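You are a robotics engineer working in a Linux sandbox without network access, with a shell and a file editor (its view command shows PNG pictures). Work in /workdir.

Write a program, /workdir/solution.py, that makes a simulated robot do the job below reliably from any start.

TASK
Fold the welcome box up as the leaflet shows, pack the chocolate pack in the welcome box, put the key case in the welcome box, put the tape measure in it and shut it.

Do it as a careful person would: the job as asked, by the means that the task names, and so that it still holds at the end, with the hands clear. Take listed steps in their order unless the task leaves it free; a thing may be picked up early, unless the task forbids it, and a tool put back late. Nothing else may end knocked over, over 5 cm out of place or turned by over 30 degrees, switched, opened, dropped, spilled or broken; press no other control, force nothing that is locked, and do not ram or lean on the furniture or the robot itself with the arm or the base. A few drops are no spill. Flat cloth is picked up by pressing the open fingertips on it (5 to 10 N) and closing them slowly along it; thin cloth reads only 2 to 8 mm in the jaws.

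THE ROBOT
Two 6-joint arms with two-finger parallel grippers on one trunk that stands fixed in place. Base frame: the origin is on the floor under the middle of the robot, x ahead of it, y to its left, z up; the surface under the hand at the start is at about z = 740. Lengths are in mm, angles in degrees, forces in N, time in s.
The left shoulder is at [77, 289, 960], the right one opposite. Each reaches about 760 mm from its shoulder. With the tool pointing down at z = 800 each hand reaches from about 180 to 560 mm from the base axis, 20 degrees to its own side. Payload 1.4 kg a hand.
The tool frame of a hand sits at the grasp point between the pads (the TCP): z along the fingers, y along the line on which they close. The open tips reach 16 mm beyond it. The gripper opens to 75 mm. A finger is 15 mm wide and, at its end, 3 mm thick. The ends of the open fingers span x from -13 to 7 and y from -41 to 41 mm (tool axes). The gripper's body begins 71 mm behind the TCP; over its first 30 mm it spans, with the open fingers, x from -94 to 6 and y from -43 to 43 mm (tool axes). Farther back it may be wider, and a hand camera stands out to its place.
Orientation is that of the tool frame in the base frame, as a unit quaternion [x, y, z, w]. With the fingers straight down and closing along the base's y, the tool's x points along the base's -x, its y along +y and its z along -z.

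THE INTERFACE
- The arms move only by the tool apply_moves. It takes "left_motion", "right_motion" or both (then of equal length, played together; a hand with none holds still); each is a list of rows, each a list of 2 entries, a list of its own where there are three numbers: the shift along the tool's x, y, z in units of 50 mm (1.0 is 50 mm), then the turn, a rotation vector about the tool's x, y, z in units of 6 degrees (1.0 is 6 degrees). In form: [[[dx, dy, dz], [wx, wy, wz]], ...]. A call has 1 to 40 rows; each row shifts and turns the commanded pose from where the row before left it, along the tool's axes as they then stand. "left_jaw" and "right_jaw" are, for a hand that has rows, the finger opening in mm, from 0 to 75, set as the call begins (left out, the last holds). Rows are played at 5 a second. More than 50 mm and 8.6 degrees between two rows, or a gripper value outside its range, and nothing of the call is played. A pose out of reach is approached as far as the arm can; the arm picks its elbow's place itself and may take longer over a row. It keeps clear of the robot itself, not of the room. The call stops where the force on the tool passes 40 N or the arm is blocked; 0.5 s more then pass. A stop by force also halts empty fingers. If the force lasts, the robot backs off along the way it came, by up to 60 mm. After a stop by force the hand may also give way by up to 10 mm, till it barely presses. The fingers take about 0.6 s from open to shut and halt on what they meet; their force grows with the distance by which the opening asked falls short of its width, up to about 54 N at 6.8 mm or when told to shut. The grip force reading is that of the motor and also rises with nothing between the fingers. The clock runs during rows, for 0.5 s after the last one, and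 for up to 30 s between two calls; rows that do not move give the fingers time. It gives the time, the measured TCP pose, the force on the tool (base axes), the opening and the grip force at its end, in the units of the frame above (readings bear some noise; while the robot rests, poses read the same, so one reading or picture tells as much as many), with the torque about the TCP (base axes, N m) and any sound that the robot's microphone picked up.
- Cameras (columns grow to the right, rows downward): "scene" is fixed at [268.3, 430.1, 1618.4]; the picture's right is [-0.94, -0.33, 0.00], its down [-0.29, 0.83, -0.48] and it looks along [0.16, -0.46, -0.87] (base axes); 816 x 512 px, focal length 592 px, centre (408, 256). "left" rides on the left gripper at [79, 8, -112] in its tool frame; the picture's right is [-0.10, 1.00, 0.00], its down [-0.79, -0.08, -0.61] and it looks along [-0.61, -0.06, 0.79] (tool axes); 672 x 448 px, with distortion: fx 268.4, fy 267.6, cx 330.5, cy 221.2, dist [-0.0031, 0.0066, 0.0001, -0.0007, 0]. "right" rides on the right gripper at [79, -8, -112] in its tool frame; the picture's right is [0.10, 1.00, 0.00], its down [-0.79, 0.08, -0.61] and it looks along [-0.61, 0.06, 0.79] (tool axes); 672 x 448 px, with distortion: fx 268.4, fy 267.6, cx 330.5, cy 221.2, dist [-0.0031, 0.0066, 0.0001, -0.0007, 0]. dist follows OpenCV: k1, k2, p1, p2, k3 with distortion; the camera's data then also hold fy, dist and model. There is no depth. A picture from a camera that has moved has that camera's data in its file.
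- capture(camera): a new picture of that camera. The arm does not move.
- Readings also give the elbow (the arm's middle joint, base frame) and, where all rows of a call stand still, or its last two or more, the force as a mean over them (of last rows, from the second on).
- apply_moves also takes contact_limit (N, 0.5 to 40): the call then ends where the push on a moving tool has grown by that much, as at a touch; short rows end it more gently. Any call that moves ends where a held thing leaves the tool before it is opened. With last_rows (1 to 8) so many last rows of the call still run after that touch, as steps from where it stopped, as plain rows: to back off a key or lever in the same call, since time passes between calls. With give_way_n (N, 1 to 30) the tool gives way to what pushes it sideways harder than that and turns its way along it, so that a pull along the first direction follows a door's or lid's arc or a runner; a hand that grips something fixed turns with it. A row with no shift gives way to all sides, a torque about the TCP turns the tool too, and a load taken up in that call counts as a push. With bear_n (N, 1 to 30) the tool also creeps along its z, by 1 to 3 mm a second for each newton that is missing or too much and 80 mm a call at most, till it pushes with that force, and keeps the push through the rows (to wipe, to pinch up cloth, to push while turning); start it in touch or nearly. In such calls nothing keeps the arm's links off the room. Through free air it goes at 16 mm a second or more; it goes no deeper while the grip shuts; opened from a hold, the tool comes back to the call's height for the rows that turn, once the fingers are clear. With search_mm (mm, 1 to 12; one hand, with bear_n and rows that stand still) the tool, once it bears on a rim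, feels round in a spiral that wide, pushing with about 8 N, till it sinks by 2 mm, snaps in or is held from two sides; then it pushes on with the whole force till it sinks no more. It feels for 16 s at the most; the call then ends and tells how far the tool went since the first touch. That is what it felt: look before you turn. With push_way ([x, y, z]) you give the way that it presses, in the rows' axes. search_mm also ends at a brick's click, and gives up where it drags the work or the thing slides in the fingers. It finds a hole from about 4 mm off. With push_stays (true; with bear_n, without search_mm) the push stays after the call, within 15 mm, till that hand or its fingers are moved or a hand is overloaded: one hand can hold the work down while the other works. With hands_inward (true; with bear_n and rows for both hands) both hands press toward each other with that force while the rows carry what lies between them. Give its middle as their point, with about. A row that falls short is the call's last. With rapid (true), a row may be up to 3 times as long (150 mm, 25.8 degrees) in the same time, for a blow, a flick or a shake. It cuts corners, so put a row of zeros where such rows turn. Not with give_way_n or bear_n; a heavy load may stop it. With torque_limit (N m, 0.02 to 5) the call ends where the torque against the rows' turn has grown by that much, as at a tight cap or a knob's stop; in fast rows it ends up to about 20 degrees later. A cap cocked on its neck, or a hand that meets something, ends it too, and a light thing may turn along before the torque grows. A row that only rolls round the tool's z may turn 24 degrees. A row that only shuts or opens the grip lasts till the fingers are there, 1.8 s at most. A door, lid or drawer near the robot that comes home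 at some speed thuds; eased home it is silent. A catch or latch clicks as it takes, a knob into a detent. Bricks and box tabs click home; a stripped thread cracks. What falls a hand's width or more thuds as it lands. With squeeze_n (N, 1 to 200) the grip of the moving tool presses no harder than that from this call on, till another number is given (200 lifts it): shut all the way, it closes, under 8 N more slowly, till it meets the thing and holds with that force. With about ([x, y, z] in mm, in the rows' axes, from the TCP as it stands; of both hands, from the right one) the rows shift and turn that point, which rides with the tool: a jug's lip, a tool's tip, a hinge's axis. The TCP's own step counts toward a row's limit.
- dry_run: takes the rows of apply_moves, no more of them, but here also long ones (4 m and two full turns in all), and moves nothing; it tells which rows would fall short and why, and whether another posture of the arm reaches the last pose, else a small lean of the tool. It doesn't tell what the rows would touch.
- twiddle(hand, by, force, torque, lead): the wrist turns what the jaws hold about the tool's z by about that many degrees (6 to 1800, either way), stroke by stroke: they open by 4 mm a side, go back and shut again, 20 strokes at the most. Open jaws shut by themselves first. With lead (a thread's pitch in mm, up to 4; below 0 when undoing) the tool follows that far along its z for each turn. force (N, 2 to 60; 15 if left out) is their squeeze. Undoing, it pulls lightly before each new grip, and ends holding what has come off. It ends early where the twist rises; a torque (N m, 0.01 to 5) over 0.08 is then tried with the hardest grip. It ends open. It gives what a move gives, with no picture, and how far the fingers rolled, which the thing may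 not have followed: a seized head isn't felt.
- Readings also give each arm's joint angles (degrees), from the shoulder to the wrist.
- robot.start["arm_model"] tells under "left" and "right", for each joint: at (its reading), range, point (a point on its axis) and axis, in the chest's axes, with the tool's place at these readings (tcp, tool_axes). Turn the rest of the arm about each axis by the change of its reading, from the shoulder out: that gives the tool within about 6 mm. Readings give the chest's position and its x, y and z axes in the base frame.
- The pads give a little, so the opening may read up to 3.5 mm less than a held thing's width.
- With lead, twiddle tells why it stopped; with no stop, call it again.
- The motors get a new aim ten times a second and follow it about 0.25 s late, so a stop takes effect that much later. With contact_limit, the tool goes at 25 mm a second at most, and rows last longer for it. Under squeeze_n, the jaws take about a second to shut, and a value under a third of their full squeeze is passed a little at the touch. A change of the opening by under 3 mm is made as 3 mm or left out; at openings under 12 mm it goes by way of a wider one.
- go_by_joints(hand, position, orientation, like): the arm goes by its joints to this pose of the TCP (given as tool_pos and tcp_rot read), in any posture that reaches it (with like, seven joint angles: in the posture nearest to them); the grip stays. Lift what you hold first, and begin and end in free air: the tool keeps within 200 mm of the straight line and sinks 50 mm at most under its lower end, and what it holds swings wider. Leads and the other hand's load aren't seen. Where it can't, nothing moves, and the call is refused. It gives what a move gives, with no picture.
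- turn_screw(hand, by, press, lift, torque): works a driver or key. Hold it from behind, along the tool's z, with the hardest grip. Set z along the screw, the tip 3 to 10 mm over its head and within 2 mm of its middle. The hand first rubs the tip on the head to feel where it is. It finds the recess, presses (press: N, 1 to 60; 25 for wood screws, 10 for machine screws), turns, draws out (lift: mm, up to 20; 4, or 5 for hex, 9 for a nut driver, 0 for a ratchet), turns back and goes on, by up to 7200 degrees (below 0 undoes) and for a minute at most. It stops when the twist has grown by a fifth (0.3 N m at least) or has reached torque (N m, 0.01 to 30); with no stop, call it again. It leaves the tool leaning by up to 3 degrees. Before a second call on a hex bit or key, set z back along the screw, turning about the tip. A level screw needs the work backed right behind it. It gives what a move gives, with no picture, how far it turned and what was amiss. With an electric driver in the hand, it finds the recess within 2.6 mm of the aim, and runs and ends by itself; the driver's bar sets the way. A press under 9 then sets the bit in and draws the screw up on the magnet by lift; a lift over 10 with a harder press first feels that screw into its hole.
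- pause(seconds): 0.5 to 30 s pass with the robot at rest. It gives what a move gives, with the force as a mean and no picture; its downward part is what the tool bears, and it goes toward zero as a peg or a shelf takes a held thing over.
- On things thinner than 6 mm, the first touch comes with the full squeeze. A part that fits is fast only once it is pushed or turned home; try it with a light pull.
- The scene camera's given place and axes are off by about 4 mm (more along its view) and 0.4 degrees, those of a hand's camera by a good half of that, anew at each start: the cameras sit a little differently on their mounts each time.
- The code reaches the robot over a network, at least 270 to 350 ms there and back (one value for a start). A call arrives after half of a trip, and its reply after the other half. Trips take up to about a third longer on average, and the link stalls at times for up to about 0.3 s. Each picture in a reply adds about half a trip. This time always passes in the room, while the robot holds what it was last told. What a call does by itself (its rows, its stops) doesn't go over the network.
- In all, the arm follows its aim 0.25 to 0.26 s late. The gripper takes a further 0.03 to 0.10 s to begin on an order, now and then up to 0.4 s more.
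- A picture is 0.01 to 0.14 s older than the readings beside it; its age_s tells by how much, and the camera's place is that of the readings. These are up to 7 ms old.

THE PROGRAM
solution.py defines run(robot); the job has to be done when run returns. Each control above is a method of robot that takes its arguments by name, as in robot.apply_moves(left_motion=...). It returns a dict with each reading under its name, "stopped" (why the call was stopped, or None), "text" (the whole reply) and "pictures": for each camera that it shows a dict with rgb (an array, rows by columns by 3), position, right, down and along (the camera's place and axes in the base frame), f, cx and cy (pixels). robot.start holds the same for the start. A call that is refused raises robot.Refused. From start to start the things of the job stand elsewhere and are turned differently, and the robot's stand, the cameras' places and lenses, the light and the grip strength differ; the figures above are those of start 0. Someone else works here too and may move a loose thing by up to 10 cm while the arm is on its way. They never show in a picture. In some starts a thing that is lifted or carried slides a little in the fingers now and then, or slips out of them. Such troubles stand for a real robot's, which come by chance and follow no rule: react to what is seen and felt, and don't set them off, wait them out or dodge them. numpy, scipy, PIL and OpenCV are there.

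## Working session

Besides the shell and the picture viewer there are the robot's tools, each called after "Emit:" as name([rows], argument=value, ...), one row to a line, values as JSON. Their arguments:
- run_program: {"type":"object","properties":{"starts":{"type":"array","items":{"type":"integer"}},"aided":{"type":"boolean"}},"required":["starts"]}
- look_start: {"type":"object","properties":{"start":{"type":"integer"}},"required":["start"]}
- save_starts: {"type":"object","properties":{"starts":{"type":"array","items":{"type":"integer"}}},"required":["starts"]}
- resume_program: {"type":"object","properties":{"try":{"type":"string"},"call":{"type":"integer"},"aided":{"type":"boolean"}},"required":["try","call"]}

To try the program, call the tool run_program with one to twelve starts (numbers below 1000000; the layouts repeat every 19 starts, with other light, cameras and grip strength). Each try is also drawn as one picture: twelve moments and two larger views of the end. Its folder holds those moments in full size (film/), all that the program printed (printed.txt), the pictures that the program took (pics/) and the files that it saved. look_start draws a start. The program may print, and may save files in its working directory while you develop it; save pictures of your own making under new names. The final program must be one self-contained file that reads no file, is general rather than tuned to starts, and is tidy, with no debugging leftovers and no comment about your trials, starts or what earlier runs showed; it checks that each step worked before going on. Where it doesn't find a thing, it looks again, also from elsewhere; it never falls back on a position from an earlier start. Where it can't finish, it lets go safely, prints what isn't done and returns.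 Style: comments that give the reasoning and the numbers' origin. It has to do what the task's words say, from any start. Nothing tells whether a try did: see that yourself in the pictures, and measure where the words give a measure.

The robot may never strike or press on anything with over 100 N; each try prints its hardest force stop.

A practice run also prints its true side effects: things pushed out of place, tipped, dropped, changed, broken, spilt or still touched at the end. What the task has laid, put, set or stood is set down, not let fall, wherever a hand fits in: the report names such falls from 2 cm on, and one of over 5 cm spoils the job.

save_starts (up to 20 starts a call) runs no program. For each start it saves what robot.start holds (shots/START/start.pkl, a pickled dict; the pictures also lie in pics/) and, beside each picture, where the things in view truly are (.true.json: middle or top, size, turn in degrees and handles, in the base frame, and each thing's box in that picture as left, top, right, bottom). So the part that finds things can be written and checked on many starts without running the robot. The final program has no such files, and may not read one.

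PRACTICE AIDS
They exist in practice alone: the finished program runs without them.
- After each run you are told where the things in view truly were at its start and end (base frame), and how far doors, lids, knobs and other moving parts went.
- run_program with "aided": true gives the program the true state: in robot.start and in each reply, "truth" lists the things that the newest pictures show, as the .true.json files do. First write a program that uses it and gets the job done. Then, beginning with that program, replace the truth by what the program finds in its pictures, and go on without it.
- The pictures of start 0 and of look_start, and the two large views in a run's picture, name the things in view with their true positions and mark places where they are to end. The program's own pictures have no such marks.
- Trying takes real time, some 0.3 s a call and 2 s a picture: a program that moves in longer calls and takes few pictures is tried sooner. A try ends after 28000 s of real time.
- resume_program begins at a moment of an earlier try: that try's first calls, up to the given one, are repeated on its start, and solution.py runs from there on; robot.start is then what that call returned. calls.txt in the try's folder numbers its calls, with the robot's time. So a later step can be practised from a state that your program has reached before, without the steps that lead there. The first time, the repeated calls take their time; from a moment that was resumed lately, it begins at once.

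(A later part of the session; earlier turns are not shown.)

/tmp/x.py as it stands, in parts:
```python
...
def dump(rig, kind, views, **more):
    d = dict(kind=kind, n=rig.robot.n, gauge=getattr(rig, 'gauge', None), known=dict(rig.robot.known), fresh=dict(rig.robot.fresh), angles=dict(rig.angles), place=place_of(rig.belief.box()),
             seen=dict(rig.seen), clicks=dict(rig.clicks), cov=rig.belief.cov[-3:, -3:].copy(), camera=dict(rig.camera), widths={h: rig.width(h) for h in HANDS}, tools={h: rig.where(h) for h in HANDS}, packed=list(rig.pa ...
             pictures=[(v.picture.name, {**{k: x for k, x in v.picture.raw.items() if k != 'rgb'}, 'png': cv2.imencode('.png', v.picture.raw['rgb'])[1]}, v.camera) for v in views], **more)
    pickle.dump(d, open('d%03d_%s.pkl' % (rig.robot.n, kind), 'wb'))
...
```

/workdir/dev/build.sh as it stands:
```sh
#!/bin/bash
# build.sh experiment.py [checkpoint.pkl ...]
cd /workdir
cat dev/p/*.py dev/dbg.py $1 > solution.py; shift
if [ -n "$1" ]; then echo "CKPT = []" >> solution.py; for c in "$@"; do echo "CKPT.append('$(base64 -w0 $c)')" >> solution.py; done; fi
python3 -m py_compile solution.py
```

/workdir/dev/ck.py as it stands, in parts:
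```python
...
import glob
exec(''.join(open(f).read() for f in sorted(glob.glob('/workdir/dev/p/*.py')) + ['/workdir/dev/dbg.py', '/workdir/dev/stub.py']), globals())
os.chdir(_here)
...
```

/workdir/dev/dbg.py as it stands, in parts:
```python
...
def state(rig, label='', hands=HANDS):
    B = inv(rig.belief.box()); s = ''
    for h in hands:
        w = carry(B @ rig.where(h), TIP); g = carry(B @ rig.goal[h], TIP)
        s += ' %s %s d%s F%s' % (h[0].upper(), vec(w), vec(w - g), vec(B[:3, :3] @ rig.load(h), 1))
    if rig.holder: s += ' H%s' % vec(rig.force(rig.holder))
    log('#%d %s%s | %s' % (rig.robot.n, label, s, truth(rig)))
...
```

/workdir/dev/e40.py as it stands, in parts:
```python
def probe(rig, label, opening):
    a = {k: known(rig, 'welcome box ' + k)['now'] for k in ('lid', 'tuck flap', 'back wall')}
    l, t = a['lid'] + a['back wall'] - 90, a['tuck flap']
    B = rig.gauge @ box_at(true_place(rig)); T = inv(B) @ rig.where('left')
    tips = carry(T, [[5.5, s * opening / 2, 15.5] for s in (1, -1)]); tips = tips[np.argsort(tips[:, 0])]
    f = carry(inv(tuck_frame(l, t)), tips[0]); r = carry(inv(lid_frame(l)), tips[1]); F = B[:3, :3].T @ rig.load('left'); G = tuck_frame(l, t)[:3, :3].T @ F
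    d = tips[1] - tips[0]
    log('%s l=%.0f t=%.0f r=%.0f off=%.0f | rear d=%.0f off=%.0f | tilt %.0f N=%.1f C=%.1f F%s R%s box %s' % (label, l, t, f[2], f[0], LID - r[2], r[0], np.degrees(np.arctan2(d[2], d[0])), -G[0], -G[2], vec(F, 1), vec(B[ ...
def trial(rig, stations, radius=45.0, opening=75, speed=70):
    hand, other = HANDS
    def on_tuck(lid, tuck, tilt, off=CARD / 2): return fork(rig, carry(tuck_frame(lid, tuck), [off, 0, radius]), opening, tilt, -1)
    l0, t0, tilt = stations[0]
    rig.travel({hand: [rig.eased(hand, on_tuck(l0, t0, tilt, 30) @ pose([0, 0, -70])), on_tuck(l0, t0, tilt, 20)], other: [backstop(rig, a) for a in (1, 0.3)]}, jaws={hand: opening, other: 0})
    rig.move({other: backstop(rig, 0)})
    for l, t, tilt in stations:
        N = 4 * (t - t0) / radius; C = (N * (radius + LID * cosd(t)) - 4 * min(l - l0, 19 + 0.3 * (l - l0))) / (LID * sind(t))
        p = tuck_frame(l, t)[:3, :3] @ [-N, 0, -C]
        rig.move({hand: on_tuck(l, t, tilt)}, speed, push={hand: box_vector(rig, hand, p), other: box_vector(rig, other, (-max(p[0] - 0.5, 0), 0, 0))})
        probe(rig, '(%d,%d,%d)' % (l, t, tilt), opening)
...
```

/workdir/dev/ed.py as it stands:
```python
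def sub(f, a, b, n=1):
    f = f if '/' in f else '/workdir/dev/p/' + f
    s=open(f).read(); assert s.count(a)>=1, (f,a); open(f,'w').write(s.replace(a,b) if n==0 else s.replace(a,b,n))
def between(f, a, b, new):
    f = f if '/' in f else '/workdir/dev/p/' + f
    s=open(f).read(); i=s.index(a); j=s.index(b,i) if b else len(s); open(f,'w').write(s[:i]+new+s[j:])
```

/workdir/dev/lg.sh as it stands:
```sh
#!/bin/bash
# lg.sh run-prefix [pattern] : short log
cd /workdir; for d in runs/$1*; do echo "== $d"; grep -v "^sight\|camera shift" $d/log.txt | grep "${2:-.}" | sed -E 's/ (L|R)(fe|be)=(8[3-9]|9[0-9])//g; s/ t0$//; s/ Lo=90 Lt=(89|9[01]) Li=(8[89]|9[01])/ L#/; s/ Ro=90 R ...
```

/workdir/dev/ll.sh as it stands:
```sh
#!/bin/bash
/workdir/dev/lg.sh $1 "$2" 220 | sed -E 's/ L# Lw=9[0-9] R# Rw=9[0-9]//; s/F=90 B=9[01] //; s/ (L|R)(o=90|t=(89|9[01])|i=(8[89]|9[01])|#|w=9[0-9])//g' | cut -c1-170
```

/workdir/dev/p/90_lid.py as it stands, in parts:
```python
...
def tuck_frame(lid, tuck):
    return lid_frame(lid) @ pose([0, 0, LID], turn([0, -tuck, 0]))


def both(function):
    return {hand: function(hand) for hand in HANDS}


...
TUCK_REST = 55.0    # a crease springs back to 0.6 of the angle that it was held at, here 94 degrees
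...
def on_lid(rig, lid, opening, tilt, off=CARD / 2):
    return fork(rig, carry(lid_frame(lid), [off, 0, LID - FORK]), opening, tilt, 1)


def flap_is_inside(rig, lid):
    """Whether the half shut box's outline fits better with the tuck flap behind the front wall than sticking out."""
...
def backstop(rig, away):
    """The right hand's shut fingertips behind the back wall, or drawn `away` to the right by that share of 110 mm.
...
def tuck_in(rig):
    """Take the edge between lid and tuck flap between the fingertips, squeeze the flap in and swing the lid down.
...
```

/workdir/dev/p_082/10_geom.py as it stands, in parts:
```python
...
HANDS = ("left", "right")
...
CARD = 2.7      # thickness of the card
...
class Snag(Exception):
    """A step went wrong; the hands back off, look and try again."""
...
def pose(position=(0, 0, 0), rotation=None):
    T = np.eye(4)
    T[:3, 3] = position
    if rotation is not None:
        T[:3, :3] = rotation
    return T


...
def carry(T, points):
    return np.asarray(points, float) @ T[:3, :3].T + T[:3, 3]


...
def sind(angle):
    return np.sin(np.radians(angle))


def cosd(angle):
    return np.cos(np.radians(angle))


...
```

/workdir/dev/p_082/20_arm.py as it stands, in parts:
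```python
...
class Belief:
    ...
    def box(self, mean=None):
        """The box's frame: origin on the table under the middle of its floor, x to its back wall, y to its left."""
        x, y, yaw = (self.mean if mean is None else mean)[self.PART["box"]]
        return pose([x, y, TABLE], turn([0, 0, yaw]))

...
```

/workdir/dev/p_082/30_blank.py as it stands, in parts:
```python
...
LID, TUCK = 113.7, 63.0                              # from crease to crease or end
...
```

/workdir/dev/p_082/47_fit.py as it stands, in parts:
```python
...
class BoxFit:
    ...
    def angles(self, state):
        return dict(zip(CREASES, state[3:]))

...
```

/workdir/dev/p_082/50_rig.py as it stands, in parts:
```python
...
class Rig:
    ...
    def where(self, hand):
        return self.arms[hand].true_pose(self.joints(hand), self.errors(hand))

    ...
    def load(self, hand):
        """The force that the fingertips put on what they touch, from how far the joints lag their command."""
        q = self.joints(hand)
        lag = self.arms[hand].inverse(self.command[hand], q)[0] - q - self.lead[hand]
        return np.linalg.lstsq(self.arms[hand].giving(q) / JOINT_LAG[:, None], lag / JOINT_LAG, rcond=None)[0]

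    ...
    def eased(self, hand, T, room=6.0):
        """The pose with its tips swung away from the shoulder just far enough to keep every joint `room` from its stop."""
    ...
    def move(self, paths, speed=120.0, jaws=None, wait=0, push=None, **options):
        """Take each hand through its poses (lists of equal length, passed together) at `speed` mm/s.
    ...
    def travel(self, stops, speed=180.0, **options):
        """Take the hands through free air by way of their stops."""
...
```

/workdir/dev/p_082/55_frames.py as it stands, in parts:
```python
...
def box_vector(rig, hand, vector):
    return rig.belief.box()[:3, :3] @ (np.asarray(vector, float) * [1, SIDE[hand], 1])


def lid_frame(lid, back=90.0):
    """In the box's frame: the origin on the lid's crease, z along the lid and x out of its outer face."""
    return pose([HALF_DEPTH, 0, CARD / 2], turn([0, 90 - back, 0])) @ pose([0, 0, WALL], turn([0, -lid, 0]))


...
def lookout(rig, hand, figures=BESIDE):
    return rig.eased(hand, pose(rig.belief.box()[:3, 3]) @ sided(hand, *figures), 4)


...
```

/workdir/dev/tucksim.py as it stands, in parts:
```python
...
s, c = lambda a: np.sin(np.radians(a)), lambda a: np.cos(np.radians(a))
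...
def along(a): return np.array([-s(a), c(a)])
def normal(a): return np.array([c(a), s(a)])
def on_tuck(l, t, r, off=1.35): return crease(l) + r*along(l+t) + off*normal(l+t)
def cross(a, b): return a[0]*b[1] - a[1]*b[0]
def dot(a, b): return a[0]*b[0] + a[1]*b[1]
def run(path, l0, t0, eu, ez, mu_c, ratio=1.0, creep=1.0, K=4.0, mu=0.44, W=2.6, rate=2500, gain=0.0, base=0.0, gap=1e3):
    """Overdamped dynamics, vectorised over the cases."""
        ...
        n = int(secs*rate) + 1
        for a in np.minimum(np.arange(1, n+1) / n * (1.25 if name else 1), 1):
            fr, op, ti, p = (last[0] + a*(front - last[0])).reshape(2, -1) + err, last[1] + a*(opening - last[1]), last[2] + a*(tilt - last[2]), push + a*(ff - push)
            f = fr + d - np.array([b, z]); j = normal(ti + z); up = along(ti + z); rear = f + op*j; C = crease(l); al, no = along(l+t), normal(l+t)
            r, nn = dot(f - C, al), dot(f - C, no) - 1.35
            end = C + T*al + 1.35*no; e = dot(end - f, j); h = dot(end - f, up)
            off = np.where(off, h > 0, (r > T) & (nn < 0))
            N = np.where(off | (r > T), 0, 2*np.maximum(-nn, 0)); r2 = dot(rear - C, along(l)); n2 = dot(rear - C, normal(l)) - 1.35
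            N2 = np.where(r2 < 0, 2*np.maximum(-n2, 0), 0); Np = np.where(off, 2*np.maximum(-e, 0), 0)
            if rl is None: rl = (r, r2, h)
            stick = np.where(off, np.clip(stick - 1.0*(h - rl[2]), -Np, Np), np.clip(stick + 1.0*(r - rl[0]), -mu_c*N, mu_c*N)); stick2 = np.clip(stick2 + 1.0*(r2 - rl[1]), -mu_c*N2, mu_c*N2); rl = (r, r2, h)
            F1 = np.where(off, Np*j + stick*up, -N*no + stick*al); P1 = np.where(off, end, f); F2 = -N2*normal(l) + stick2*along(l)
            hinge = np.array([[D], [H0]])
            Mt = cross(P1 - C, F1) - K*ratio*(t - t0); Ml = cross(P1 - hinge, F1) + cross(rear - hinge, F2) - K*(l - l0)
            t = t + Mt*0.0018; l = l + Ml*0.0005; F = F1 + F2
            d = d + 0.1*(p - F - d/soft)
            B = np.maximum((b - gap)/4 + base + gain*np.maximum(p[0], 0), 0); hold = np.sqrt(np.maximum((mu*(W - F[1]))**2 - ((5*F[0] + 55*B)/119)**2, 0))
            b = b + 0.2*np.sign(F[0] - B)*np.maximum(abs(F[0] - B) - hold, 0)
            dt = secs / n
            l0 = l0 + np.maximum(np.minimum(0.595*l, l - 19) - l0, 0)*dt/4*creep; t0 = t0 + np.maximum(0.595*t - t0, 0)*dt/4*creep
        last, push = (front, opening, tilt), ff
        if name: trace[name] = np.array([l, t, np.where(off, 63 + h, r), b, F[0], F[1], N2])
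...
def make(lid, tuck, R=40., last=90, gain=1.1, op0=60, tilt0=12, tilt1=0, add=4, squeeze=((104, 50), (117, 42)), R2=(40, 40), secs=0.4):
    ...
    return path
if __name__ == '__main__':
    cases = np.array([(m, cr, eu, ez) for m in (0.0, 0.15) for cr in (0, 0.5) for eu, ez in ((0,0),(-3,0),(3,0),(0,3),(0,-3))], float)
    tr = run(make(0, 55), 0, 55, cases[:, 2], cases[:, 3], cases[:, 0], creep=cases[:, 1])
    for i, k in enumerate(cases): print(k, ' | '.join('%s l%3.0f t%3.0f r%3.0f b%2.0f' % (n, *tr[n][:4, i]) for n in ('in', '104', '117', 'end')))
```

```bash
cd /workdir && for r in 076 077_start1_ 077_start1 077_start11 080_start16 080_start6; do for d in runs/$r*; do echo $d; done; done | sort -u | while read d; do echo "== $d"; sed -n '/>> shutting the lid/,$p' $d/log.txt | grep "^#[0-9]* \(in\|104\|117\|lid\)" | head -6 | sed -E 's/ (L|R)(fe|be)=(8[3-9]|9[0-9])//g; s/ t0$//; s/,74[12] / /; s/F=90 B=9[01] //; s/ (L|R)(o=90|t=(89|9[01])|i=(8[89]|9[01])|#)//g'; done
```

```text
== runs/076_start0
#479 in L (-11,16,141) d(1,1,-1) F(1.9,-0.1,-2.8) | lid=29 tuck=99 Lw=94 Rw=94 box 427,4 y-3
#480 104 L (-13,16,133) d(1,0,2) F(1.7,-0.4,-4.5) | lid=35 tuck=108 Lw=94 Rw=94 box 427,4 y-3
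#482 lid 49 L (-22,18,113) d(-3,2,-3) F(3.1,-0.7,-5.8) | lid=49 tuck=121 Lw=94 Rw=94 box 427,4 y-3
#483 lid 57 L (-29,17,100) d(-4,2,-4) F(1.2,1.4,-3.0) | lid=59 tuck=120 Lw=94 Rw=94 box 427,4 y-3
#484 lid 66 L (-35,17,82) d(-6,2,-10) F(0.4,2.2,-3.0) | lid=72 tuck=118 Lw=94 Rw=94 box 427,4 y-3
== runs/077_start1
#452 in L (-13,17,125) d(10,1,5) F(2.7,-1.6,-5.3) | lid=42 tuck=96 Lw=94 Rw=95 box 425,0 y0
#453 104 L (-19,19,116) d(6,3,2) F(3.5,-3.2,-7.8) | lid=47 tuck=109 Lw=94 Rw=95 box 424,1 y0
#454 117 L (-21,20,110) d(1,4,-2) F(4.4,-3.9,-9.2) | lid=53 tuck=118 Lw=94 Rw=95 box 422,1 y1
#455 lid 56 L (-25,20,103) d(0,5,-3) F(5.3,-4.4,-10.2) | lid=58 tuck=117 Lw=94 Rw=95 box 422,1 y1
#456 lid 60 L (-28,21,96) d(-1,5,-4) F(3.1,-1.9,-6.3) | lid=63 tuck=117 Lw=94 Rw=95 box 422,2 y1
#457 lid 65 L (-30,21,89) d(-1,5,-4) F(1.5,-0.1,-3.8) | lid=68 tuck=117 Lw=94 Rw=95 box 422,2 y1
== runs/077_start11
#462 in L (-9,17,142) d(1,2,-3) F(1.6,-0.3,-3.1) | F=89 B=91 lid=30 tuck=98 Lw=94 Rw=94 box 421,-3 y-3
#463 104 L (-10,17,136) d(3,1,4) F(2.4,-2.3,-7.4) | F=89 B=91 lid=33 tuck=107 Lw=94 Rw=94 box 421,-3 y-3
#464 117 L (-12,18,129) d(-2,3,-1) F(2.8,-2.0,-8.3) | F=89 B=91 lid=39 tuck=119 Lw=94 Rw=94 box 421,-3 y-3
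#465 lid 47 L (-21,18,116) d(-3,3,-3) F(2.9,-0.6,-6.2) | F=89 B=91 lid=49 tuck=119 Lw=94 Rw=94 box 421,-3 y-3
#466 lid 56 L (-30,19,99) d(-5,3,-8) F(1.9,0.6,-4.8) | F=89 B=91 lid=61 tuck=117 Lw=94 Rw=94 box 421,-3 y-3
#467 lid 65 L (-34,19,84) d(-5,4,-10) F(0.7,1.6,-2.9) | F=89 B=91 lid=72 tuck=116 Lw=94 Rw=94 box 421,-3 y-3
== runs/077_start16
== runs/077_start1_*
== runs/080_start16
#472 in L (-11,15,126) d(11,0,3) F(1.5,0.2,-3.3) | lid=42 tuck=96 Lw=94 Rw=92 box 427,-4 y0
#473 104 L (-21,15,117) d(4,-1,1) F(0.4,1.1,-2.2) | lid=50 tuck=100 Lw=94 Rw=92 box 427,-4 y0
#474 117 L (-24,16,111) d(-3,0,-2) F(1.3,-0.0,-3.9) | lid=56 tuck=105 Lw=94 Rw=92 box 427,-4 y0
#475 lid 55 L (-26,16,110) d(-2,1,2) F(3.6,-2.8,-7.7) | lid=57 tuck=104 Lw=94 Rw=92 box 427,-4 y0
#476 lid 60 L (-24,15,107) d(3,-1,7) F(6.5,-4.4,-12.3) | F=91 B=91 lid=57 tuck=106 Lw=94 Rw=92 box 430,-4 y-1
#477 lid 65 L (-32,23,82) d(-3,8,-11) F(1.1,0.4,-8.4) | F=91 B=91 lid=75 tuck=102 Lw=94 Rw=92 box 430,-1 y-1
== runs/080_start6
#493 in L (-8,15,143) d(4,-1,1) F(1.5,0.0,-3.1) | lid=27 tuck=100 Lw=94 Rw=94 box 413,-2 y1
#494 104 L (-9,15,136) d(5,-1,6) F(1.0,-0.6,-5.5) | lid=32 tuck=110 Lw=94 Rw=94 box 413,-2 y1
#495 117 L (-12,16,129) d(0,0,2) F(1.7,-0.7,-6.4) | lid=38 tuck=120 Lw=94 Rw=94 box 412,-2 y1
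#496 lid 48 L (-20,16,115) d(-1,1,-2) F(1.9,-0.1,-5.9) | lid=48 tuck=121 Lw=94 Rw=94 box 412,-2 y1
#497 lid 56 L (-27,16,101) d(-3,1,-4) F(1.1,0.9,-4.9) | lid=59 tuck=120 Lw=94 Rw=94 box 412,-2 y1
#498 lid 65 L (-32,17,88) d(-3,1,-5) F(1.6,-0.3,-4.9) | lid=67 tuck=119 Lw=94 Rw=94 box 412,-2 y1sed: can't read runs/077_start1_*/log.txt: No such file or directory
```

```bash
cd /workdir && ls runs/086_start7/film | head -20
```

```text
00_1017s.png
01_1017s.png
02_1017s.png
03_1017s.png
04_1017s.png
05_1017s.png
06_1067s.png
07_1067s.png
08_1067s.png
09_1067s.png
10_1067s.png
11_1067s.png
```

```bash
cd /workdir && cat > /tmp/fit.py <<'E'
import sys; sys.path.insert(0,'/workdir/dev')
from tucksim import *
cs = np.array(list(itertools.product((4.5,5.5),(0.65,0.75,0.85,1.0),(0.0,0.15,0.3),(0.5,1.0))),float); K,ra,mc,cr = cs.T
def p086():
    st=[(0, 54, 16), (11, 59, 10), (20, 64, 2), (27, 69, -6), (32, 76, -8), (35, 85, -4), (37, 95, 6), (40, 104, 14)]
    path=[(on_tuck(0,54,45,20),75,16,np.zeros(2),0,'')]
    for i,(l,t,ti) in enumerate(st):
        N=4*(t-54)/45; C=(N*(45+L*c(t))-4*min(l,19+0.3*l))/(L*s(t)); path.append((on_tuck(l,t,45,0),75,ti,-N*normal(l+t)-C*along(l+t),1.3,str(i)))
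    return path
def p085():
    ts=np.linspace(55,95,5); ls=-1+1.22*(ts-55); path=[(on_tuck(-1,55,49,20),63,16,np.zeros(2),0,'')]
    return path+[(on_tuck(l,t,49,0),63,14,-4*(t-55)/49*normal(l+t),0.25 if t<95 else 0.8,'in'*int(t==95)) for l,t in zip(ls,ts)]
a=run(p086(),0,54,2+0*K,0,mc,ratio=ra,creep=cr,K=K,gain=1.0,base=0.3,gap=-2)
b=run(p085(),0,54,1+0*K,0,mc,ratio=ra,creep=cr,K=K,gain=1.0,base=0.3,gap=0)
o=run(make(9,55),0,54,0*K,0,mc,ratio=ra,creep=cr,K=K); o2=run(make(0,55),0,54,0*K,0,mc,ratio=ra,creep=cr,K=K)
real={'1':(11,58),'2':(18,66),'3':(25,72),'4':(24,89),'5':(27,98),'6':(27,110)}
err=sum(abs(a[k][0]-v[0])+abs(a[k][1]-v[1]) for k,v in real.items())
for i in np.argsort(err)[:10]: print(cs[i], round(err[i]), ' '.join('%d/%d/%d'%tuple(a[k][:3,i]) for k in '234567'),'| 085 %d/%d/%d'%tuple(b['in'][:3,i]),'| old9 %d/%d/%d b%d'%tuple(o['in'][:4,i]),'| old0 %d/%d/%d b%d'%tuple(o2['in'][:4,i]))
E
python3 /tmp/fit.py
```

```text
[4.5  0.75 0.   1.  ] 46 18/66/44 25/73/46 30/79/44 34/87/43 28/105/60 8/55/159 | 085 41/102/56 | old9 45/92/41 b0 | old0 33/95/49 b0
[4.5  0.65 0.15 0.5 ] 48 19/66/44 25/72/44 30/80/44 33/90/44 31/103/51 6/55/161 | 085 40/105/58 | old9 43/95/42 b0 | old0 32/97/49 b0
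[5.5  0.75 0.   1.  ] 52 18/66/45 24/72/46 30/78/45 34/85/43 30/101/56 8/55/159 | 085 41/100/56 | old9 45/90/41 b0 | old0 33/93/49 b0
[5.5  0.65 0.15 0.5 ] 53 18/66/44 25/72/44 30/79/44 33/88/45 33/99/48 6/55/160 | 085 39/103/58 | old9 42/93/43 b0 | old0 32/96/50 b0
[4.5  0.65 0.15 1.  ] 56 19/66/44 26/72/44 30/80/44 33/89/44 35/100/44 12/64/149 | 085 40/105/58 | old9 44/94/42 b0 | old0 32/97/49 b0
[4.5  0.65 0.3  0.5 ] 57 19/66/43 26/72/43 31/79/43 34/89/43 36/100/43 36/112/48 | 085 42/102/55 | old9 43/94/43 b0 | old0 35/94/43 b0
[4.5  0.65 0.3  1.  ] 58 19/66/43 26/71/43 31/79/43 34/89/43 36/99/43 38/110/44 | 085 42/102/55 | old9 43/94/43 b0 | old0 36/94/43 b0
[5.5  0.65 0.15 1.  ] 58 18/66/44 25/72/44 30/79/44 33/88/44 35/98/44 29/114/61 | 085 40/103/57 | old9 43/93/43 b0 | old0 32/95/49 b0
[5.5  0.65 0.3  0.5 ] 61 19/65/43 26/71/43 30/78/43 33/87/43 35/97/43 38/107/44 | 085 42/101/55 | old9 42/93/44 b0 | old0 35/92/43 b0
[5.5  0.65 0.3  1.  ] 63 19/65/43 26/71/43 31/78/43 34/87/43 36/97/43 39/107/44 | 085 42/100/54 | old9 42/92/43 b0 | old0 36/92/43 b0
```

```bash
cd /workdir && python3 - <<'E'
s=open('dev/tucksim.py').read()
s=s.replace("N2 = np.where(r2 < 0, 2*np.maximum(-n2, 0), 0);","n3 = dot(rear - C, no) - 1.35; N2 = np.where(n2 >= n3, 2*np.maximum(-n2, 0), 0); N3 = np.where(n3 > n2, 2*np.maximum(-n3, 0), 0);")
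s=s.replace("F2 = -N2*normal(l) + stick2*along(l)","F2 = -N2*normal(l) + stick2*along(l) - N3*no")
s=s.replace("Mt = cross(P1 - C, F1) -","Mt = cross(P1 - C, F1) + cross(rear - C, -N3*no) -")
open('dev/tucksim.py','w').write(s)
E
cat > dev/tuckopt5.py <<'E'
import sys; sys.path.insert(0, '/workdir/dev')
from tucksim import *
L0, T0 = 0.0, 55.0
TS = [55, 60, 66, 76, 88, 102, 115, 115, 115]
def firm(least):
    def f(push, d): p = push - d/np.array([[4], [3]]); return np.array([np.clip(p[0], 0, 4), np.clip(p[1], -10, -least)])
    return f
def make2(P, firmer=True):
    # lids at TS[1:7], r first, r last, opening, least tilt, brace gain, lid stiffness assumed, final opening change, tuck
    z = 0*P[0]; lids = [z + L0, *P[:6], (P[5] + 60)/2, z + 60]; path = []
    for i, (l, t) in enumerate(zip(lids, TS)):
        r = P[6] + (P[7] - P[6])*min(i, 6)/6; W = P[8] - (i > 6)*P[12]; t = t + z + (i > 5)*P[13]
        d = -r*c(t) + np.sqrt(np.maximum((W - 2)**2 - (r*s(t))**2, 1)); ti = l + t - 90 - np.degrees(np.arctan2(d*s(t), r + d*c(t)))
        ti = np.maximum(ti, [16, 8, P[9]][min(i, 2)])
        f = on_tuck(l, t, r); N1 = 4*(t - T0)/r; N2 = np.maximum(0, (P[11]*(l - L0) - N1*(r + L*c(t)))/(L - d))*(i > 1); ff = -N1*normal(l + t) - N2*normal(l)
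        if i == 0: path.append((f + 20*normal(l + t), W, ti, np.zeros(2), 0, ''))
        path.append((f, W, ti, firm(3) if i > 6 and firmer else ff, 0.28 if i < 6 else 1.1, ['', '', '', 'a', '', '', 'in', 'mid', 'end'][i]))
    return path
rs = np.random.RandomState(0)
def draw(): return np.array([(m, cr, eu, ez, L0 + rs.uniform(-5, 5), T0 + rs.uniform(-3, 3), k/ra, ra, rs.uniform(0.35, 0.5), rs.uniform(-3, 3)) for m, cr in ((0, 0.5), (0.1, 1.0), (0.3, 1.0)) for (eu, ez) in ((-4,0),(4,0),(0,4),(0,-4),(-3,-3),(3,3),(3,-3),(-3,3)) for k, ra in [(rs.uniform(3, 4.6), rs.uniform(0.55, 1.0))]], float)
def evaluate(Ps, cases, rate=1500):
    n = len(cases); P = np.repeat(np.array(Ps, float), n, 0).T; k = np.tile(cases, (len(Ps), 1)).T
    tr = run(make2(P), k[4], k[5], k[2], k[3], k[0], ratio=k[7], creep=k[1], K=k[6], rate=rate, mu=k[8], gain=P[10], base=0.2, gap=k[9])
    l, t, r, b = tr['end'][:4]
    cost = 0.5*np.clip(110 - t, 0, 10) + 40*(t < 104) + 0.3*np.clip(t - 124, 0, 30) + 0.1*np.minimum(abs(b), 20) + 0.3*np.clip(abs(l - 60) - 5, 0, 30) + 0.7*np.clip(r - 55, 0, 14) + 20*(np.maximum(r, tr['in'][2]) > 62) + 0.1*np.clip(36 - tr['in'][2], 0, 30)
    return cost.reshape(-1, n), tr
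if __name__ == '__main__':
    mean = np.array([15, 32, 44, 48, 47, 46, 44, 46, float(sys.argv[1]), -4, 0.9, 4, 2, 0.]); sd = np.array([3, 3, 3, 3, 3, 3, 3, 3, 3, 4, 0.2, 0.6, 2, 2.])
    for g in range(24):
        Ps = mean + sd*rs.randn(48, len(mean)); Ps[0] = mean
        cost, tr = evaluate(Ps, np.vstack([draw(), draw()])); sc = cost.mean(1); best = np.argsort(sc)[:10]
        if g % 4 == 0: print(g, round(sc[0], 1), round(sc[best[0]], 1), flush=True)
        mean, sd = Ps[best].mean(0), 0.8*sd + 0.2*Ps[best].std(0)
    cases = np.vstack([draw() for _ in range(10)]); cost, tr = evaluate([mean], cases, 3000)
    for i in np.argsort(-cost[0])[[0, 1, 2, 5, 20, 120]]: print(np.round(cases[i], 1).tolist(), ' | '.join('l%3.0f t%3.0f r%3.0f b%2.0f' % tuple(tr[n][:4, i]) for n in ('a', 'in', 'end')))
    print(cost.mean(), cost.max(), (tr['end'][1] < 104).mean(), np.round(mean, 1).tolist())
    for f, op, ti, ff, *_ in make2(mean[:, None], False)[1:]: print(np.round(f.ravel()), np.round(op), np.round(ti), np.round(ff.ravel(), 1))
E
(timeout 560 python3 dev/tuckopt5.py 52 > /tmp/o4a.txt 2>&1 &); timeout 560 python3 dev/tuckopt5.py 60 > /tmp/o4b.txt 2>&1; sleep 10; cat /tmp/o4a.txt /tmp/o4b.txt
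```

```text
0 2.1 0.6
4 0.1 0.0
8 0.0 0.0
12 1.0 0.0
16 0.0 0.0
20 0.0 0.0
[0.0, 0.5, 4.0, 0.0, -4.7, 55.1, 6.0, 0.6, 0.4, -0.3] l 38 t 83 r 44 b-0 | l 34 t129 r 63 b-0 | l 56 t121 r 53 b 0
[0.3, 1.0, 3.0, -3.0, 1.0, 55.2, 4.6, 1.0, 0.5, -1.4] l 46 t 72 r 33 b 0 | l 54 t106 r 38 b 1 | l 66 t110 r 43 b 4
[0.3, 1.0, 3.0, -3.0, 2.6, 52.3, 3.7, 0.9, 0.4, 1.4] l 47 t 72 r 31 b 0 | l 56 t106 r 36 b 6 | l 64 t118 r 47 b 3
[0.3, 1.0, -3.0, 3.0, 1.8, 52.7, 5.2, 0.8, 0.4, -1.1] l 41 t 71 r 44 b 0 | l 47 t105 r 44 b 0 | l 61 t110 r 45 b 1
[0.0, 0.5, 3.0, -3.0, 0.5, 57.0, 4.0, 1.0, 0.4, -3.0] l 42 t 80 r 42 b-0 | l 44 t122 r 52 b-0 | l 60 t120 r 51 b-0
[0.3, 1.0, 3.0, -3.0, 3.8, 56.6, 6.5, 0.6, 0.4, 0.9] l 41 t 81 r 42 b 0 | l 47 t116 r 46 b 0 | l 59 t123 r 53 b 0
0.0981672765870744 20.0 0.0 [7.8, 23.9, 42.0, 60.1, 48.9, 44.1, 35.7, 47.4, 52.1, -8.9, 0.8, 4.8, 4.3, 3.9]
[ 31. 205.] [52.] [16.] [-0. -0.]
[  9. 198.] [52.] [8.] [-0.2 -0.5]
[-26. 175.] [52.] [-9.] [-0.2 -1.2]
[-54. 136.] [52.] [6.] [ 0.5 -2.2]
[-63.  90.] [52.] [30.] [ 1.8 -3. ]
[-50. 106.] [52.] [22.] [ 2.4 -3.3]
[-35. 107.] [52.] [10.] [ 2.3 -4.4]
[-39.  93.] [48.] [27.] [ 2.8 -4. ]
[-41.  79.] [48.] [35.] [ 3.1 -4.1]
0 1.5 0.4
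4 0.1 0.0
8 0.0 0.0
12 0.0 0.0
16 0.0 0.0
20 0.0 0.0
[0.0, 0.5, 4.0, 0.0, -4.7, 55.1, 6.0, 0.6, 0.4, -0.3] l 41 t 84 r 45 b-0 | l 33 t129 r 63 b-0 | l 56 t121 r 53 b 0
[0.1, 1.0, -4.0, 0.0, -0.1, 57.2, 6.1, 0.7, 0.4, 0.6] l 44 t 74 r 44 b-0 | l 46 t108 r 44 b 0 | l 62 t109 r 45 b 0
[0.3, 1.0, 3.0, -3.0, 2.6, 52.3, 3.7, 0.9, 0.4, 1.4] l 49 t 74 r 35 b 0 | l 55 t107 r 36 b 5 | l 64 t118 r 46 b 3
[0.3, 1.0, -3.0, -3.0, -2.8, 53.8, 3.5, 0.9, 0.5, 2.7] l 47 t 74 r 42 b 0 | l 49 t112 r 42 b 0 | l 66 t113 r 43 b 0
[0.3, 1.0, 4.0, 0.0, -3.0, 57.3, 3.2, 0.9, 0.4, 2.7] l 44 t 81 r 43 b 0 | l 47 t119 r 45 b 0 | l 60 t123 r 50 b 0
[0.3, 1.0, -3.0, 3.0, 1.8, 52.7, 5.2, 0.8, 0.4, -1.1] l 44 t 71 r 44 b 0 | l 45 t105 r 44 b 0 | l 60 t111 r 45 b 0
0.09404373343078858 20.0 0.0 [9.8, 22.8, 45.2, 56.2, 52.2, 43.3, 37.4, 46.7, 53.2, -9.3, 0.8, 4.9, 5.6, 3.9]
[ 29. 206.] [53.] [16.] [-0. -0.]
[  4. 197.] [53.] [8.] [-0.2 -0.5]
[-25. 177.] [53.] [-9.] [-0.2 -1.2]
[-58. 129.] [53.] [8.] [ 0.4 -2.3]
[-62.  99.] [53.] [24.] [ 1.6 -3. ]
[-51.  99.] [53.] [22.] [ 2.4 -3.5]
[-34. 109.] [53.] [6.] [ 2.1 -4.6]
[-39.  95.] [48.] [25.] [ 2.8 -4.2]
[-41.  80.] [48.] [33.] [ 3.1 -4.3]
```

```bash
cd /workdir && cat > /tmp/ev.py <<'E'
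import sys; sys.path.insert(0,'/workdir/dev')
import tuckopt5 as o, numpy as np, itertools
Ps=[];names=[]
for (top,last),(r0,r1),W,ti in itertools.product(((52,46),(50,50),(47,47)),((37,47),(42,45)),(50,53),(-8,4)):
    Ps.append([10,24,min(44,top-4),top,(top+last)/2,last,r0,r1,W,ti,0.8,4.8,W-48,3]); names.append((top,last,r0,r1,W,ti))
cases=np.vstack([o.draw() for _ in range(12)]); cost,tr=o.evaluate(Ps,cases,2000)
t=tr['end'][1].reshape(len(Ps),-1); r=tr['in'][2].reshape(len(Ps),-1); l=tr['in'][0].reshape(len(Ps),-1)
for n,cs,tt,rr,ll in zip(names,cost,t,r,l): print(n,'%.2f'%cs.mean(),(tt<106).sum(),(tt<80).sum(),(rr>60).sum(),round(rr.min()),round(ll.max()))
for f, op, ti, ff, *_ in o.make2(np.array(Ps[2])[:, None], False)[1:]: print(np.round(f.ravel()), np.round(op), np.round(ti), np.round(ff.ravel(), 1))
E
python3 /tmp/ev.py
```

```text
(52, 46, 37, 47, 50, -8) 0.65 1 0 3 37 56
(52, 46, 37, 47, 50, 4) 4.17 1 0 27 37 56
(52, 46, 37, 47, 53, -8) 0.26 1 0 3 37 56
(52, 46, 37, 47, 53, 4) 1.25 1 0 8 37 56
(52, 46, 42, 45, 50, -8) 1.27 0 0 8 39 54
(52, 46, 42, 45, 50, 4) 8.55 0 0 55 39 53
(52, 46, 42, 45, 53, -8) 0.04 0 0 2 36 55
(52, 46, 42, 45, 53, 4) 1.70 0 0 12 36 55
(50, 50, 37, 47, 50, -8) 0.65 1 0 4 37 60
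(50, 50, 37, 47, 50, 4) 3.88 1 0 25 37 60
(50, 50, 37, 47, 53, -8) 0.36 1 0 5 37 60
(50, 50, 37, 47, 53, 4) 1.16 1 0 10 37 60
(50, 50, 42, 45, 50, -8) 0.97 0 0 7 39 57
(50, 50, 42, 45, 50, 4) 8.40 0 0 54 39 57
(50, 50, 42, 45, 53, -8) 0.21 0 0 6 37 59
(50, 50, 42, 45, 53, 4) 1.72 0 0 13 37 59
(47, 47, 37, 47, 50, -8) 0.50 1 0 3 37 57
(47, 47, 37, 47, 50, 4) 2.95 1 0 19 37 57
(47, 47, 37, 47, 53, -8) 0.26 1 0 3 36 58
(47, 47, 37, 47, 53, 4) 0.87 1 0 6 36 58
(47, 47, 42, 45, 50, -8) 0.66 0 0 4 39 54
(47, 47, 42, 45, 50, 4) 5.78 0 0 37 39 54
(47, 47, 42, 45, 53, -8) 0.12 0 0 4 37 56
(47, 47, 42, 45, 53, 4) 1.20 1 0 9 37 56
[ 30. 206.] [53.] [16.] [-0. -0.]
[  4. 196.] [53.] [8.] [-0.2 -0.5]
[-27. 175.] [53.] [-8.] [-0.2 -1.2]
[-57. 132.] [53.] [7.] [ 0.4 -2.3]
[-59. 107.] [53.] [21.] [ 1.6 -2.9]
[-50. 105.] [53.] [19.] [ 2.4 -3.4]
[-37. 104.] [53.] [10.] [ 2.3 -4.4]
[-40.  92.] [48.] [27.] [ 2.9 -4. ]
[-42.  80.] [48.] [34.] [ 3.1 -4.1]
```

```bash
cd /workdir && python3 - <<'E'
import sys; sys.path.insert(0,'dev')
from ed import *
between('90_lid.py', 'def tuck_in(rig):', 'def lift_lid', '''def tuck_in(rig):
    """Push the jaws over the edge between lid and tuck flap, which bends the flap in, and swing the lid down.

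    The flap has to be bent by 108 degrees to pass the front wall, but not for long: its spring is what keeps the lid shut.
    The fingertips slide freely on the card. So the lid is taken ahead until its spring holds it against the rear
    fingertip, which fixes both angles. The 3 N that this takes would slide the box, so the other hand pushes back."""
    hand, other = HANDS
    radius, opening = 42.0, 54.0

    def down_the_lid(tuck):
        return np.sqrt((opening - 2) ** 2 - (radius * sind(tuck)) ** 2) - radius * cosd(tuck)

    def astride(lid, tuck, off=CARD / 2):
        back, _, up = carry(lid_frame(lid), [0, 0, LID - down_the_lid(tuck)]) - carry(tuck_frame(lid, tuck), [0, 0, radius])
        # While the lid is nearly upright, the arm reaches only with the hand leaning toward the robot.
        tilt = max(np.degrees(np.arctan2(up, back)), 16 - lid)
        return fork(rig, carry(tuck_frame(lid, tuck), [off, 0, radius]), opening, tilt, -1)

    def braced(push):
        return {hand: box_vector(rig, hand, push), other: box_vector(rig, other, (-0.8 * max(push[0], 0), 0, 0))}

    def springs(lid, tuck):
        # The flap's crease takes 4 N mm a degree, the lid's 4.8.
        on_flap = 4 * (tuck - TUCK_REST) / radius
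        on_top = max(4.8 * lid - on_flap * (radius + LID * cosd(tuck)), 0) / (LID - down_the_lid(tuck))
        return braced(-on_flap * tuck_frame(lid, tuck)[:3, 0] - on_top * lid_frame(lid)[:3, 0])

    def firmer(most_back):
        back, _, up = rig.firmer(hand) @ rig.belief.box()[:3, :3]
        return braced((np.clip(back, 0, most_back), 0, np.clip(up, -8, -3)))

    above = astride(0, TUCK_REST, 25)
    rig.travel({hand: [rig.eased(hand, above @ pose([0, 0, -70])), above], other: [backstop(rig, 1), backstop(rig, 0.2)]},
               jaws={hand: opening, other: 0})
    rig.angles.update(lid=35, tuck=62)      # what they spring back to if this fails
    # In one quick move, before the lid's crease yields.
    stations = (0, TUCK_REST), (10, 60), (24, 66), (44, 76), (51, 88), (49, 102), (47, 118)
    rig.move({hand: [astride(*s) for s in stations], other: [backstop(rig, 0.2)] + [backstop(rig, 0)] * 6}, 150,
             push=both(lambda h: [springs(*s)[h] for s in stations]))
    probe(rig, 'in', opening)  # dev
    for lid in (53, 59, 65):
        rig.move({hand: astride(lid, 118)}, 120, push=firmer(4))
        probe(rig, str(lid), opening)  # dev
    # The flap's end is now 15 mm below the front wall's top.
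    for lid, wider, tilt in ((68, 58, 22), (70, 70, 8)):
        rig.move({hand: on_lid(rig, lid, wider, tilt)}, 100, jaws={hand: wider}, push=firmer(0))
        probe(rig, 'open', wider)  # dev
    rig.travel({other: [backstop(rig, 0.5), backstop(rig, 1)]})
    rig.travel({other: lookout(rig, other)}, jaws={other: 75})
    if not flap_is_inside(rig, 70):
        raise Snag("the tuck flap stayed outside")


''')
E
python3 - <<'E'
s=open('/workdir/dev/e40.py').read()
p=s[:s.index('def trial')].replace("    a = {k:", "    if not rig.robot.known: return state(rig, label)\n    a = {k:",1).replace(" N=%.1f C=%.1f"," ").replace("-G[0], -G[2], ","")
open('/workdir/dev/stub.py','a').write(p)
E
cat > dev/err.sh <<'E'
#!/bin/bash
# err.sh du dz ck... : build with an error put into the fork's place
cd /workdir; cp dev/stub.py /tmp/x.py
echo "_fork = fork
def fork(rig, point, *a): return _fork(rig, point + [$1, 0, $2], *a)" >> /tmp/x.py; shift; shift
dev/build.sh /tmp/x.py "$@"
E
chmod +x dev/err.sh; dev/err.sh 0 0 runs/080_start7/ck_478.pkl
```

```text
(no output)
```

Emit:
resume_program(try="080_start7", call=478, aided=true)

```text
start 7: the program ran to its end; ended at 1123 s after 31 calls; force stops 0; side effects: none; picture: runs/087_start7/film.png
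truly, at the start (base frame, mm): welcome box middle [355.0, -33.0, 741.0], turned -95.0 degrees; chocolate pack middle [352.0, -375.0, 748.0], turned -70.0 degrees; welcome box inside top [359.0, -33.0, 743.0], turned -95.0 degrees; key case middle [415.0, 371.0, 748.0], turned -99.0 degrees; tape measure middle [477.0, 241.0, 748.0], turned -164.0 degrees; welcome box right outer wall middle [342.0, -170.0, 741.0], turned to -0.0 degrees (shut 90.0, open 0.0); welcome box right front ear middle [251.0, -150.0, 741.0], turned to -0.0 degrees (shut 90.0, open 0.0); welcome box right wall top middle [338.0, -208.0, 741.0], turned to 0.0 degrees (shut 90.0, open 0.0); welcome box right inner wall middle [335.0, -245.0, 741.0], turned to 0.0 degrees (shut 90.0, open 0.0); welcome box front wall middle [262.0, -24.0, 741.0], turned to 0.0 degrees (shut 90.0, open 0.0); welcome box right back ear middle [435.0, -167.0, 741.0], turned to 0.0 degrees (shut 90.0, open 0.0); welcome box left front ear middle [275.0, 101.0, 741.0], turned to -0.0 degrees (shut 90.0, open 0.0); welcome box back wall middle [448.0, -42.0, 741.0], turned to -0.0 degrees (shut 90.0, open 0.0); welcome box left inner wall middle [374.0, 179.0, 741.0], turned to 0.0 degrees (shut 90.0, open 0.0); welcome box left wall top middle [371.0, 142.0, 741.0], turned to 0.0 degrees (shut 90.0, open 0.0); welcome box left outer wall middle [367.0, 104.0, 741.0], turned to -0.0 degrees (shut 90.0, open 0.0)
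truly, at the end (base frame, mm): welcome box middle [415.0, 3.0, 741.0], turned -91.0 degrees; welcome box left wall top middle [418.0, 104.0, 811.0], turned to 90.4 degrees (shut 90.0, open 0.0); welcome box right wall top middle [412.0, -97.0, 811.0], turned to 90.3 degrees (shut 90.0, open 0.0); welcome box left outer wall middle [418.0, 107.0, 776.0], turned to 89.6 degrees (shut 90.0, open 0.0); welcome box right outer wall middle [412.0, -100.0, 776.0], turned to 89.6 degrees (shut 90.0, open 0.0); welcome box left lid wing middle [419.0, 93.0, 783.0], turned to 94.9 degrees (shut 90.0, open 0.0); welcome box left inner wall middle [418.0, 100.0, 776.0], turned to 89.0 degrees (shut 90.0, open 0.0); welcome box right lid wing middle [414.0, -86.0, 783.0], turned to 94.7 degrees (shut 90.0, open 0.0); welcome box right inner wall middle [413.0, -93.0, 777.0], turned to 89.1 degrees (shut 90.0, open 0.0); welcome box lid middle [415.0, 3.0, 808.0], turned to 91.3 degrees (shut 90.0, open 0.0); welcome box front wall middle [356.0, 5.0, 776.0], turned to 89.3 degrees (shut 90.0, open 0.0); welcome box tuck flap middle [359.0, 5.0, 775.0], turned to 88.3 degrees (shut 90.0, open 0.0); welcome box back wall middle [473.0, 2.0, 776.0], turned to 91.0 degrees (shut 90.0, open 0.0)
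truly, parts that move: welcome box right outer wall turns from 90 (shut) to 0 (open) degrees: -0 at the start, -0 to 89.6 on the way, 89.6 at the end; welcome box right front ear turns from 90 (shut) to 0 (open) degrees: -0 at the start, -0 to -0 on the way, -0 at the end; welcome box right wall top turns from 90 (shut) to 0 (open) degrees: 0 at the start, 0 to 90.3 on the way, 90.3 at the end; welcome box right inner wall turns from 90 (shut) to 0 (open) degrees: 0 at the start, 0 to 89.1 on the way, 89.1 at the end; welcome box front wall turns from 90 (shut) to 0 (open) degrees: 0 at the start, 0 to 90.1 on the way, 89.3 at the end; welcome box right back ear turns from 90 (shut) to 0 (open) degrees: 0 at the start, 0 to 89.5 on the way, 89.5 at the end; welcome box left front ear turns from 90 (shut) to 0 (open) degrees: -0 at the start, -0 to -0 on the way, -0 at the end; welcome box back wall turns from 90 (shut) to 0 (open) degrees: -0 at the start, -0 to 91.1 on the way, 91 at the end
```

```bash
cd /workdir && dev/ll.sh 087 | head -24
```

```text
== runs/087_start7
>> folding the tuck flap
#481 pinch 2.2 2.6 L (38,63,209) d(1,3,3) F(2.1,-1.9,-1.6) R (-63,-54,49) d(-3,-2,-2) F(-0.1,0.6,-1.0) | F=90 B=89 lid=-2 tuck=48 box 422,0 y-1
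#482 creased L (72,63,183) d(-1,3,1) F(-0.6,-0.1,-0.1) R (-62,-54,49) d(-3,-2,-2) F(-0.2,0.3,-0.6) | F=90 B=86 lid=-18 tuck=98 box 423,0 y-1
#489 seen 2v q0.97 err (0.2,-0.6,0.5)  | tuck=58 box 423,0 y-1
>> shutting the lid
in l=52 t=110 r=34 off=-0 | rear d=53 off=2 | tilt 1  F(3.2,-0.9,-6.2) R(-1.5,-0.2,0.2) box (1,1,-1)
53 l=60 t=113 r=34 off=0 | rear d=55 off=2 | tilt 8  F(3.0,0.4,-4.9) R(-2.3,-0.2,0.2) box (1,1,-1)
59 l=66 t=113 r=34 off=1 | rear d=55 off=2 | tilt 14  F(3.1,0.3,-4.5) R(-2.5,-0.2,0.1) box (1,1,-1)
65 l=72 t=113 r=34 off=1 | rear d=55 off=2 | tilt 20  F(3.2,-0.0,-4.3) R(-2.5,-0.3,0.2) box (1,1,-1)
open l=71 t=104 r=37 off=7 | rear d=47 off=0 | tilt 21  F(-0.2,-0.1,-2.5) R(0.1,0.4,-0.4) box (-7,4,-1)
open l=71 t=104 r=27 off=19 | rear d=50 off=1 | tilt 8  F(-0.8,-0.2,-1.8) R(0.2,0.5,-0.5) box (-8,4,-0)
flap [     0.  -6469. -10383. -13131.] [-6.   6.  -7.5]
#501 down L (-41,5,78) d(7,4,-3) F(-1.0,-0.5,-3.6) | F=89 B=91 lid=91 tuck=88 box 415,3 y-1
#505 left L (-45,2,151) d(3,1,1) F(-0.2,-1.4,-2.2) | F=89 B=91 lid=91 tuck=88 box 415,3 y-1
#508 seen 2v q0.94 err (1.5,-0.4,-0.6)  | F=89 lid=91 tuck=88 box 415,3 y-1
end F=89 lid=91 tuck=88 box 415,3 y-1 t0 t 1122.5
```

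```bash
cd /workdir && python3 - <<'E'
import sys; sys.path.insert(0,'dev')
from ed import *
sub('90_lid.py', """    for lid in (53, 59, 65):
        rig.move({hand: astride(lid, 118)}, 120, push=firmer(4))
""", """    opening = 50.0
    for lid in (50, 56, 62):
        rig.move({hand: astride(lid, 118)}, 120, jaws={hand: opening}, push=firmer(4))
""")
sub('90_lid.py', "    # The flap's end is now 15 mm below the front wall's top.\n", "    # The flap's end is now about 15 mm below the front wall's top; the lid runs some 4 degrees ahead of the hand.\n")
E
python3 - <<'E'
import pickle
f='/workdir/runs/080_start7/ck_478.pkl'; c=pickle.load(open(f,'rb')); print(c['d']['angles']['lid'], c['d']['angles']['tuck']); c['d']['angles'].update(lid=0,tuck=54); pickle.dump(c,open('/tmp/ck7.pkl','wb'))
E
dev/err.sh 4 -3 /tmp/ck7.pkl
```

```text
-0.6573284148281322 46.0
```

Emit:
resume_program(try="080_start7", call=478, aided=true)

```text
start 7: the program ran to its end; ended at 1095 s after 20 calls; force stops 0; side effects: none; picture: runs/088_start7/film.png
truly, at the start (base frame, mm): welcome box middle [355.0, -33.0, 741.0], turned -95.0 degrees; chocolate pack middle [352.0, -375.0, 748.0], turned -70.0 degrees; welcome box inside top [359.0, -33.0, 743.0], turned -95.0 degrees; key case middle [415.0, 371.0, 748.0], turned -99.0 degrees; tape measure middle [477.0, 241.0, 748.0], turned -164.0 degrees; welcome box right outer wall middle [342.0, -170.0, 741.0], turned to -0.0 degrees (shut 90.0, open 0.0); welcome box right front ear middle [251.0, -150.0, 741.0], turned to -0.0 degrees (shut 90.0, open 0.0); welcome box right wall top middle [338.0, -208.0, 741.0], turned to 0.0 degrees (shut 90.0, open 0.0); welcome box right inner wall middle [335.0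, -245.0, 741.0], turned to 0.0 degrees (shut 90.0, open 0.0); welcome box front wall middle [262.0, -24.0, 741.0], turned to 0.0 degrees (shut 90.0, open 0.0); welcome box right back ear middle [435.0, -167.0, 741.0], turned to 0.0 degrees (shut 90.0, open 0.0); welcome box left front ear middle [275.0, 101.0, 741.0], turned to -0.0 degrees (shut 90.0, open 0.0); welcome box back wall middle [448.0, -42.0, 741.0], turned to -0.0 degrees (shut 90.0, open 0.0); welcome box left inner wall middle [374.0, 179.0, 741.0], turned to 0.0 degrees (shut 90.0, open 0.0); welcome box left wall top middle [371.0, 142.0, 741.0], turned to 0.0 degrees (shut 90.0, open 0.0); welcome box left outer wall middle [367.0, 104.0, 741.0], turned to -0.0 degrees (shut 90.0, open 0.0)
truly, at the end (base frame, mm): welcome box middle [412.0, 7.0, 741.0], turned -91.0 degrees; welcome box left wall top middle [414.0, 107.0, 811.0], turned to 90.3 degrees (shut 90.0, open 0.0); welcome box right wall top middle [410.0, -93.0, 811.0], turned to 90.3 degrees (shut 90.0, open 0.0); welcome box left outer wall middle [414.0, 111.0, 776.0], turned to 89.6 degrees (shut 90.0, open 0.0); welcome box right outer wall middle [410.0, -96.0, 776.0], turned to 89.6 degrees (shut 90.0, open 0.0); welcome box left inner wall middle [413.0, 104.0, 776.0], turned to 89.1 degrees (shut 90.0, open 0.0); welcome box right lid wing middle [411.0, -83.0, 783.0], turned to 94.7 degrees (shut 90.0, open 0.0); welcome box right inner wall middle [410.0, -89.0, 777.0], turned to 89.1 degrees (shut 90.0, open 0.0); welcome box lid middle [412.0, 7.0, 808.0], turned to 91.4 degrees (shut 90.0, open 0.0); welcome box front wall middle [352.0, 8.0, 776.0], turned to 89.4 degrees (shut 90.0, open 0.0); welcome box tuck flap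 middle [355.0, 8.0, 775.0], turned to 88.3 degrees (shut 90.0, open 0.0); welcome box back wall middle [470.0, 6.0, 776.0], turned to 90.9 degrees (shut 90.0, open 0.0)
truly, parts that move: welcome box right outer wall turns from 90 (shut) to 0 (open) degrees: -0 at the start, -0 to 89.6 on the way, 89.6 at the end; welcome box right front ear turns from 90 (shut) to 0 (open) degrees: -0 at the start, -0 to -0 on the way, -0 at the end; welcome box right wall top turns from 90 (shut) to 0 (open) degrees: 0 at the start, 0 to 90.3 on the way, 90.3 at the end; welcome box right inner wall turns from 90 (shut) to 0 (open) degrees: 0 at the start, 0 to 89.1 on the way, 89.1 at the end; welcome box front wall turns from 90 (shut) to 0 (open) degrees: 0 at the start, 0 to 89.9 on the way, 89.4 at the end; welcome box right back ear turns from 90 (shut) to 0 (open) degrees: 0 at the start, 0 to 89.5 on the way, 89.5 at the end; welcome box left front ear turns from 90 (shut) to 0 (open) degrees: -0 at the start, -0 to 89.5 on the way, 89.5 at the end; welcome box back wall turns from 90 (shut) to 0 (open) degrees: -0 at the start, -0 to 91.1 on the way, 90.9 at the end
```

```bash
cd /workdir && dev/ll.sh 088 | head -14;  dev/err.sh -4 3 /tmp/ck7.pkl
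```

```text
== runs/088_start7
>> shutting the lid
in l=54 t=114 r=34 off=0 | rear d=56 off=2 | tilt 1  F(2.8,0.3,-4.6) R(-2.4,-0.3,0.3) box (0,1,-1)
50 l=56 t=134 r=37 off=5 | rear d=57 off=5 | tilt 11  F(2.2,1.3,-3.5) R(-2.0,0.4,-0.6) box (-1,2,-1)
56 l=59 t=126 r=43 off=0 | rear d=58 off=2 | tilt 17  F(3.3,-0.7,-6.4) R(-1.6,0.5,-0.7) box (-1,2,-1)
62 l=65 t=126 r=43 off=1 | rear d=58 off=1 | tilt 23  F(2.1,0.3,-3.8) R(-1.8,0.2,-0.5) box (-1,2,-1)
open l=65 t=119 r=46 off=6 | rear d=57 off=-0 | tilt 22  F(1.0,-2.6,-7.4) R(0.2,0.6,-0.8) box (-12,7,-1)
open l=73 t=103 r=28 off=10 | rear d=60 off=0 | tilt 8  F(-1.6,0.2,-3.2) R(0.1,0.3,-0.6) box (-12,7,-1)
flap [    0. -1673. -4602. -7680.] [-12.    9.   -1.5]
#490 down L (-40,8,78) d(4,7,-0) F(-0.5,-1.2,-3.9) | F=89 B=91 lid=91 tuck=88 box 412,7 y-1
#494 left L (-44,2,150) d(0,1,3) F(-0.0,-0.9,-1.6) | F=89 B=91 lid=91 tuck=88 box 412,7 y-1
#497 seen 2v q0.95 err (1.5,-0.0,-0.0)  | F=89 lid=91 tuck=88 box 412,7 y-1
end F=89 lid=91 tuck=88 box 412,7 y-1 t0 t 1095.0
```

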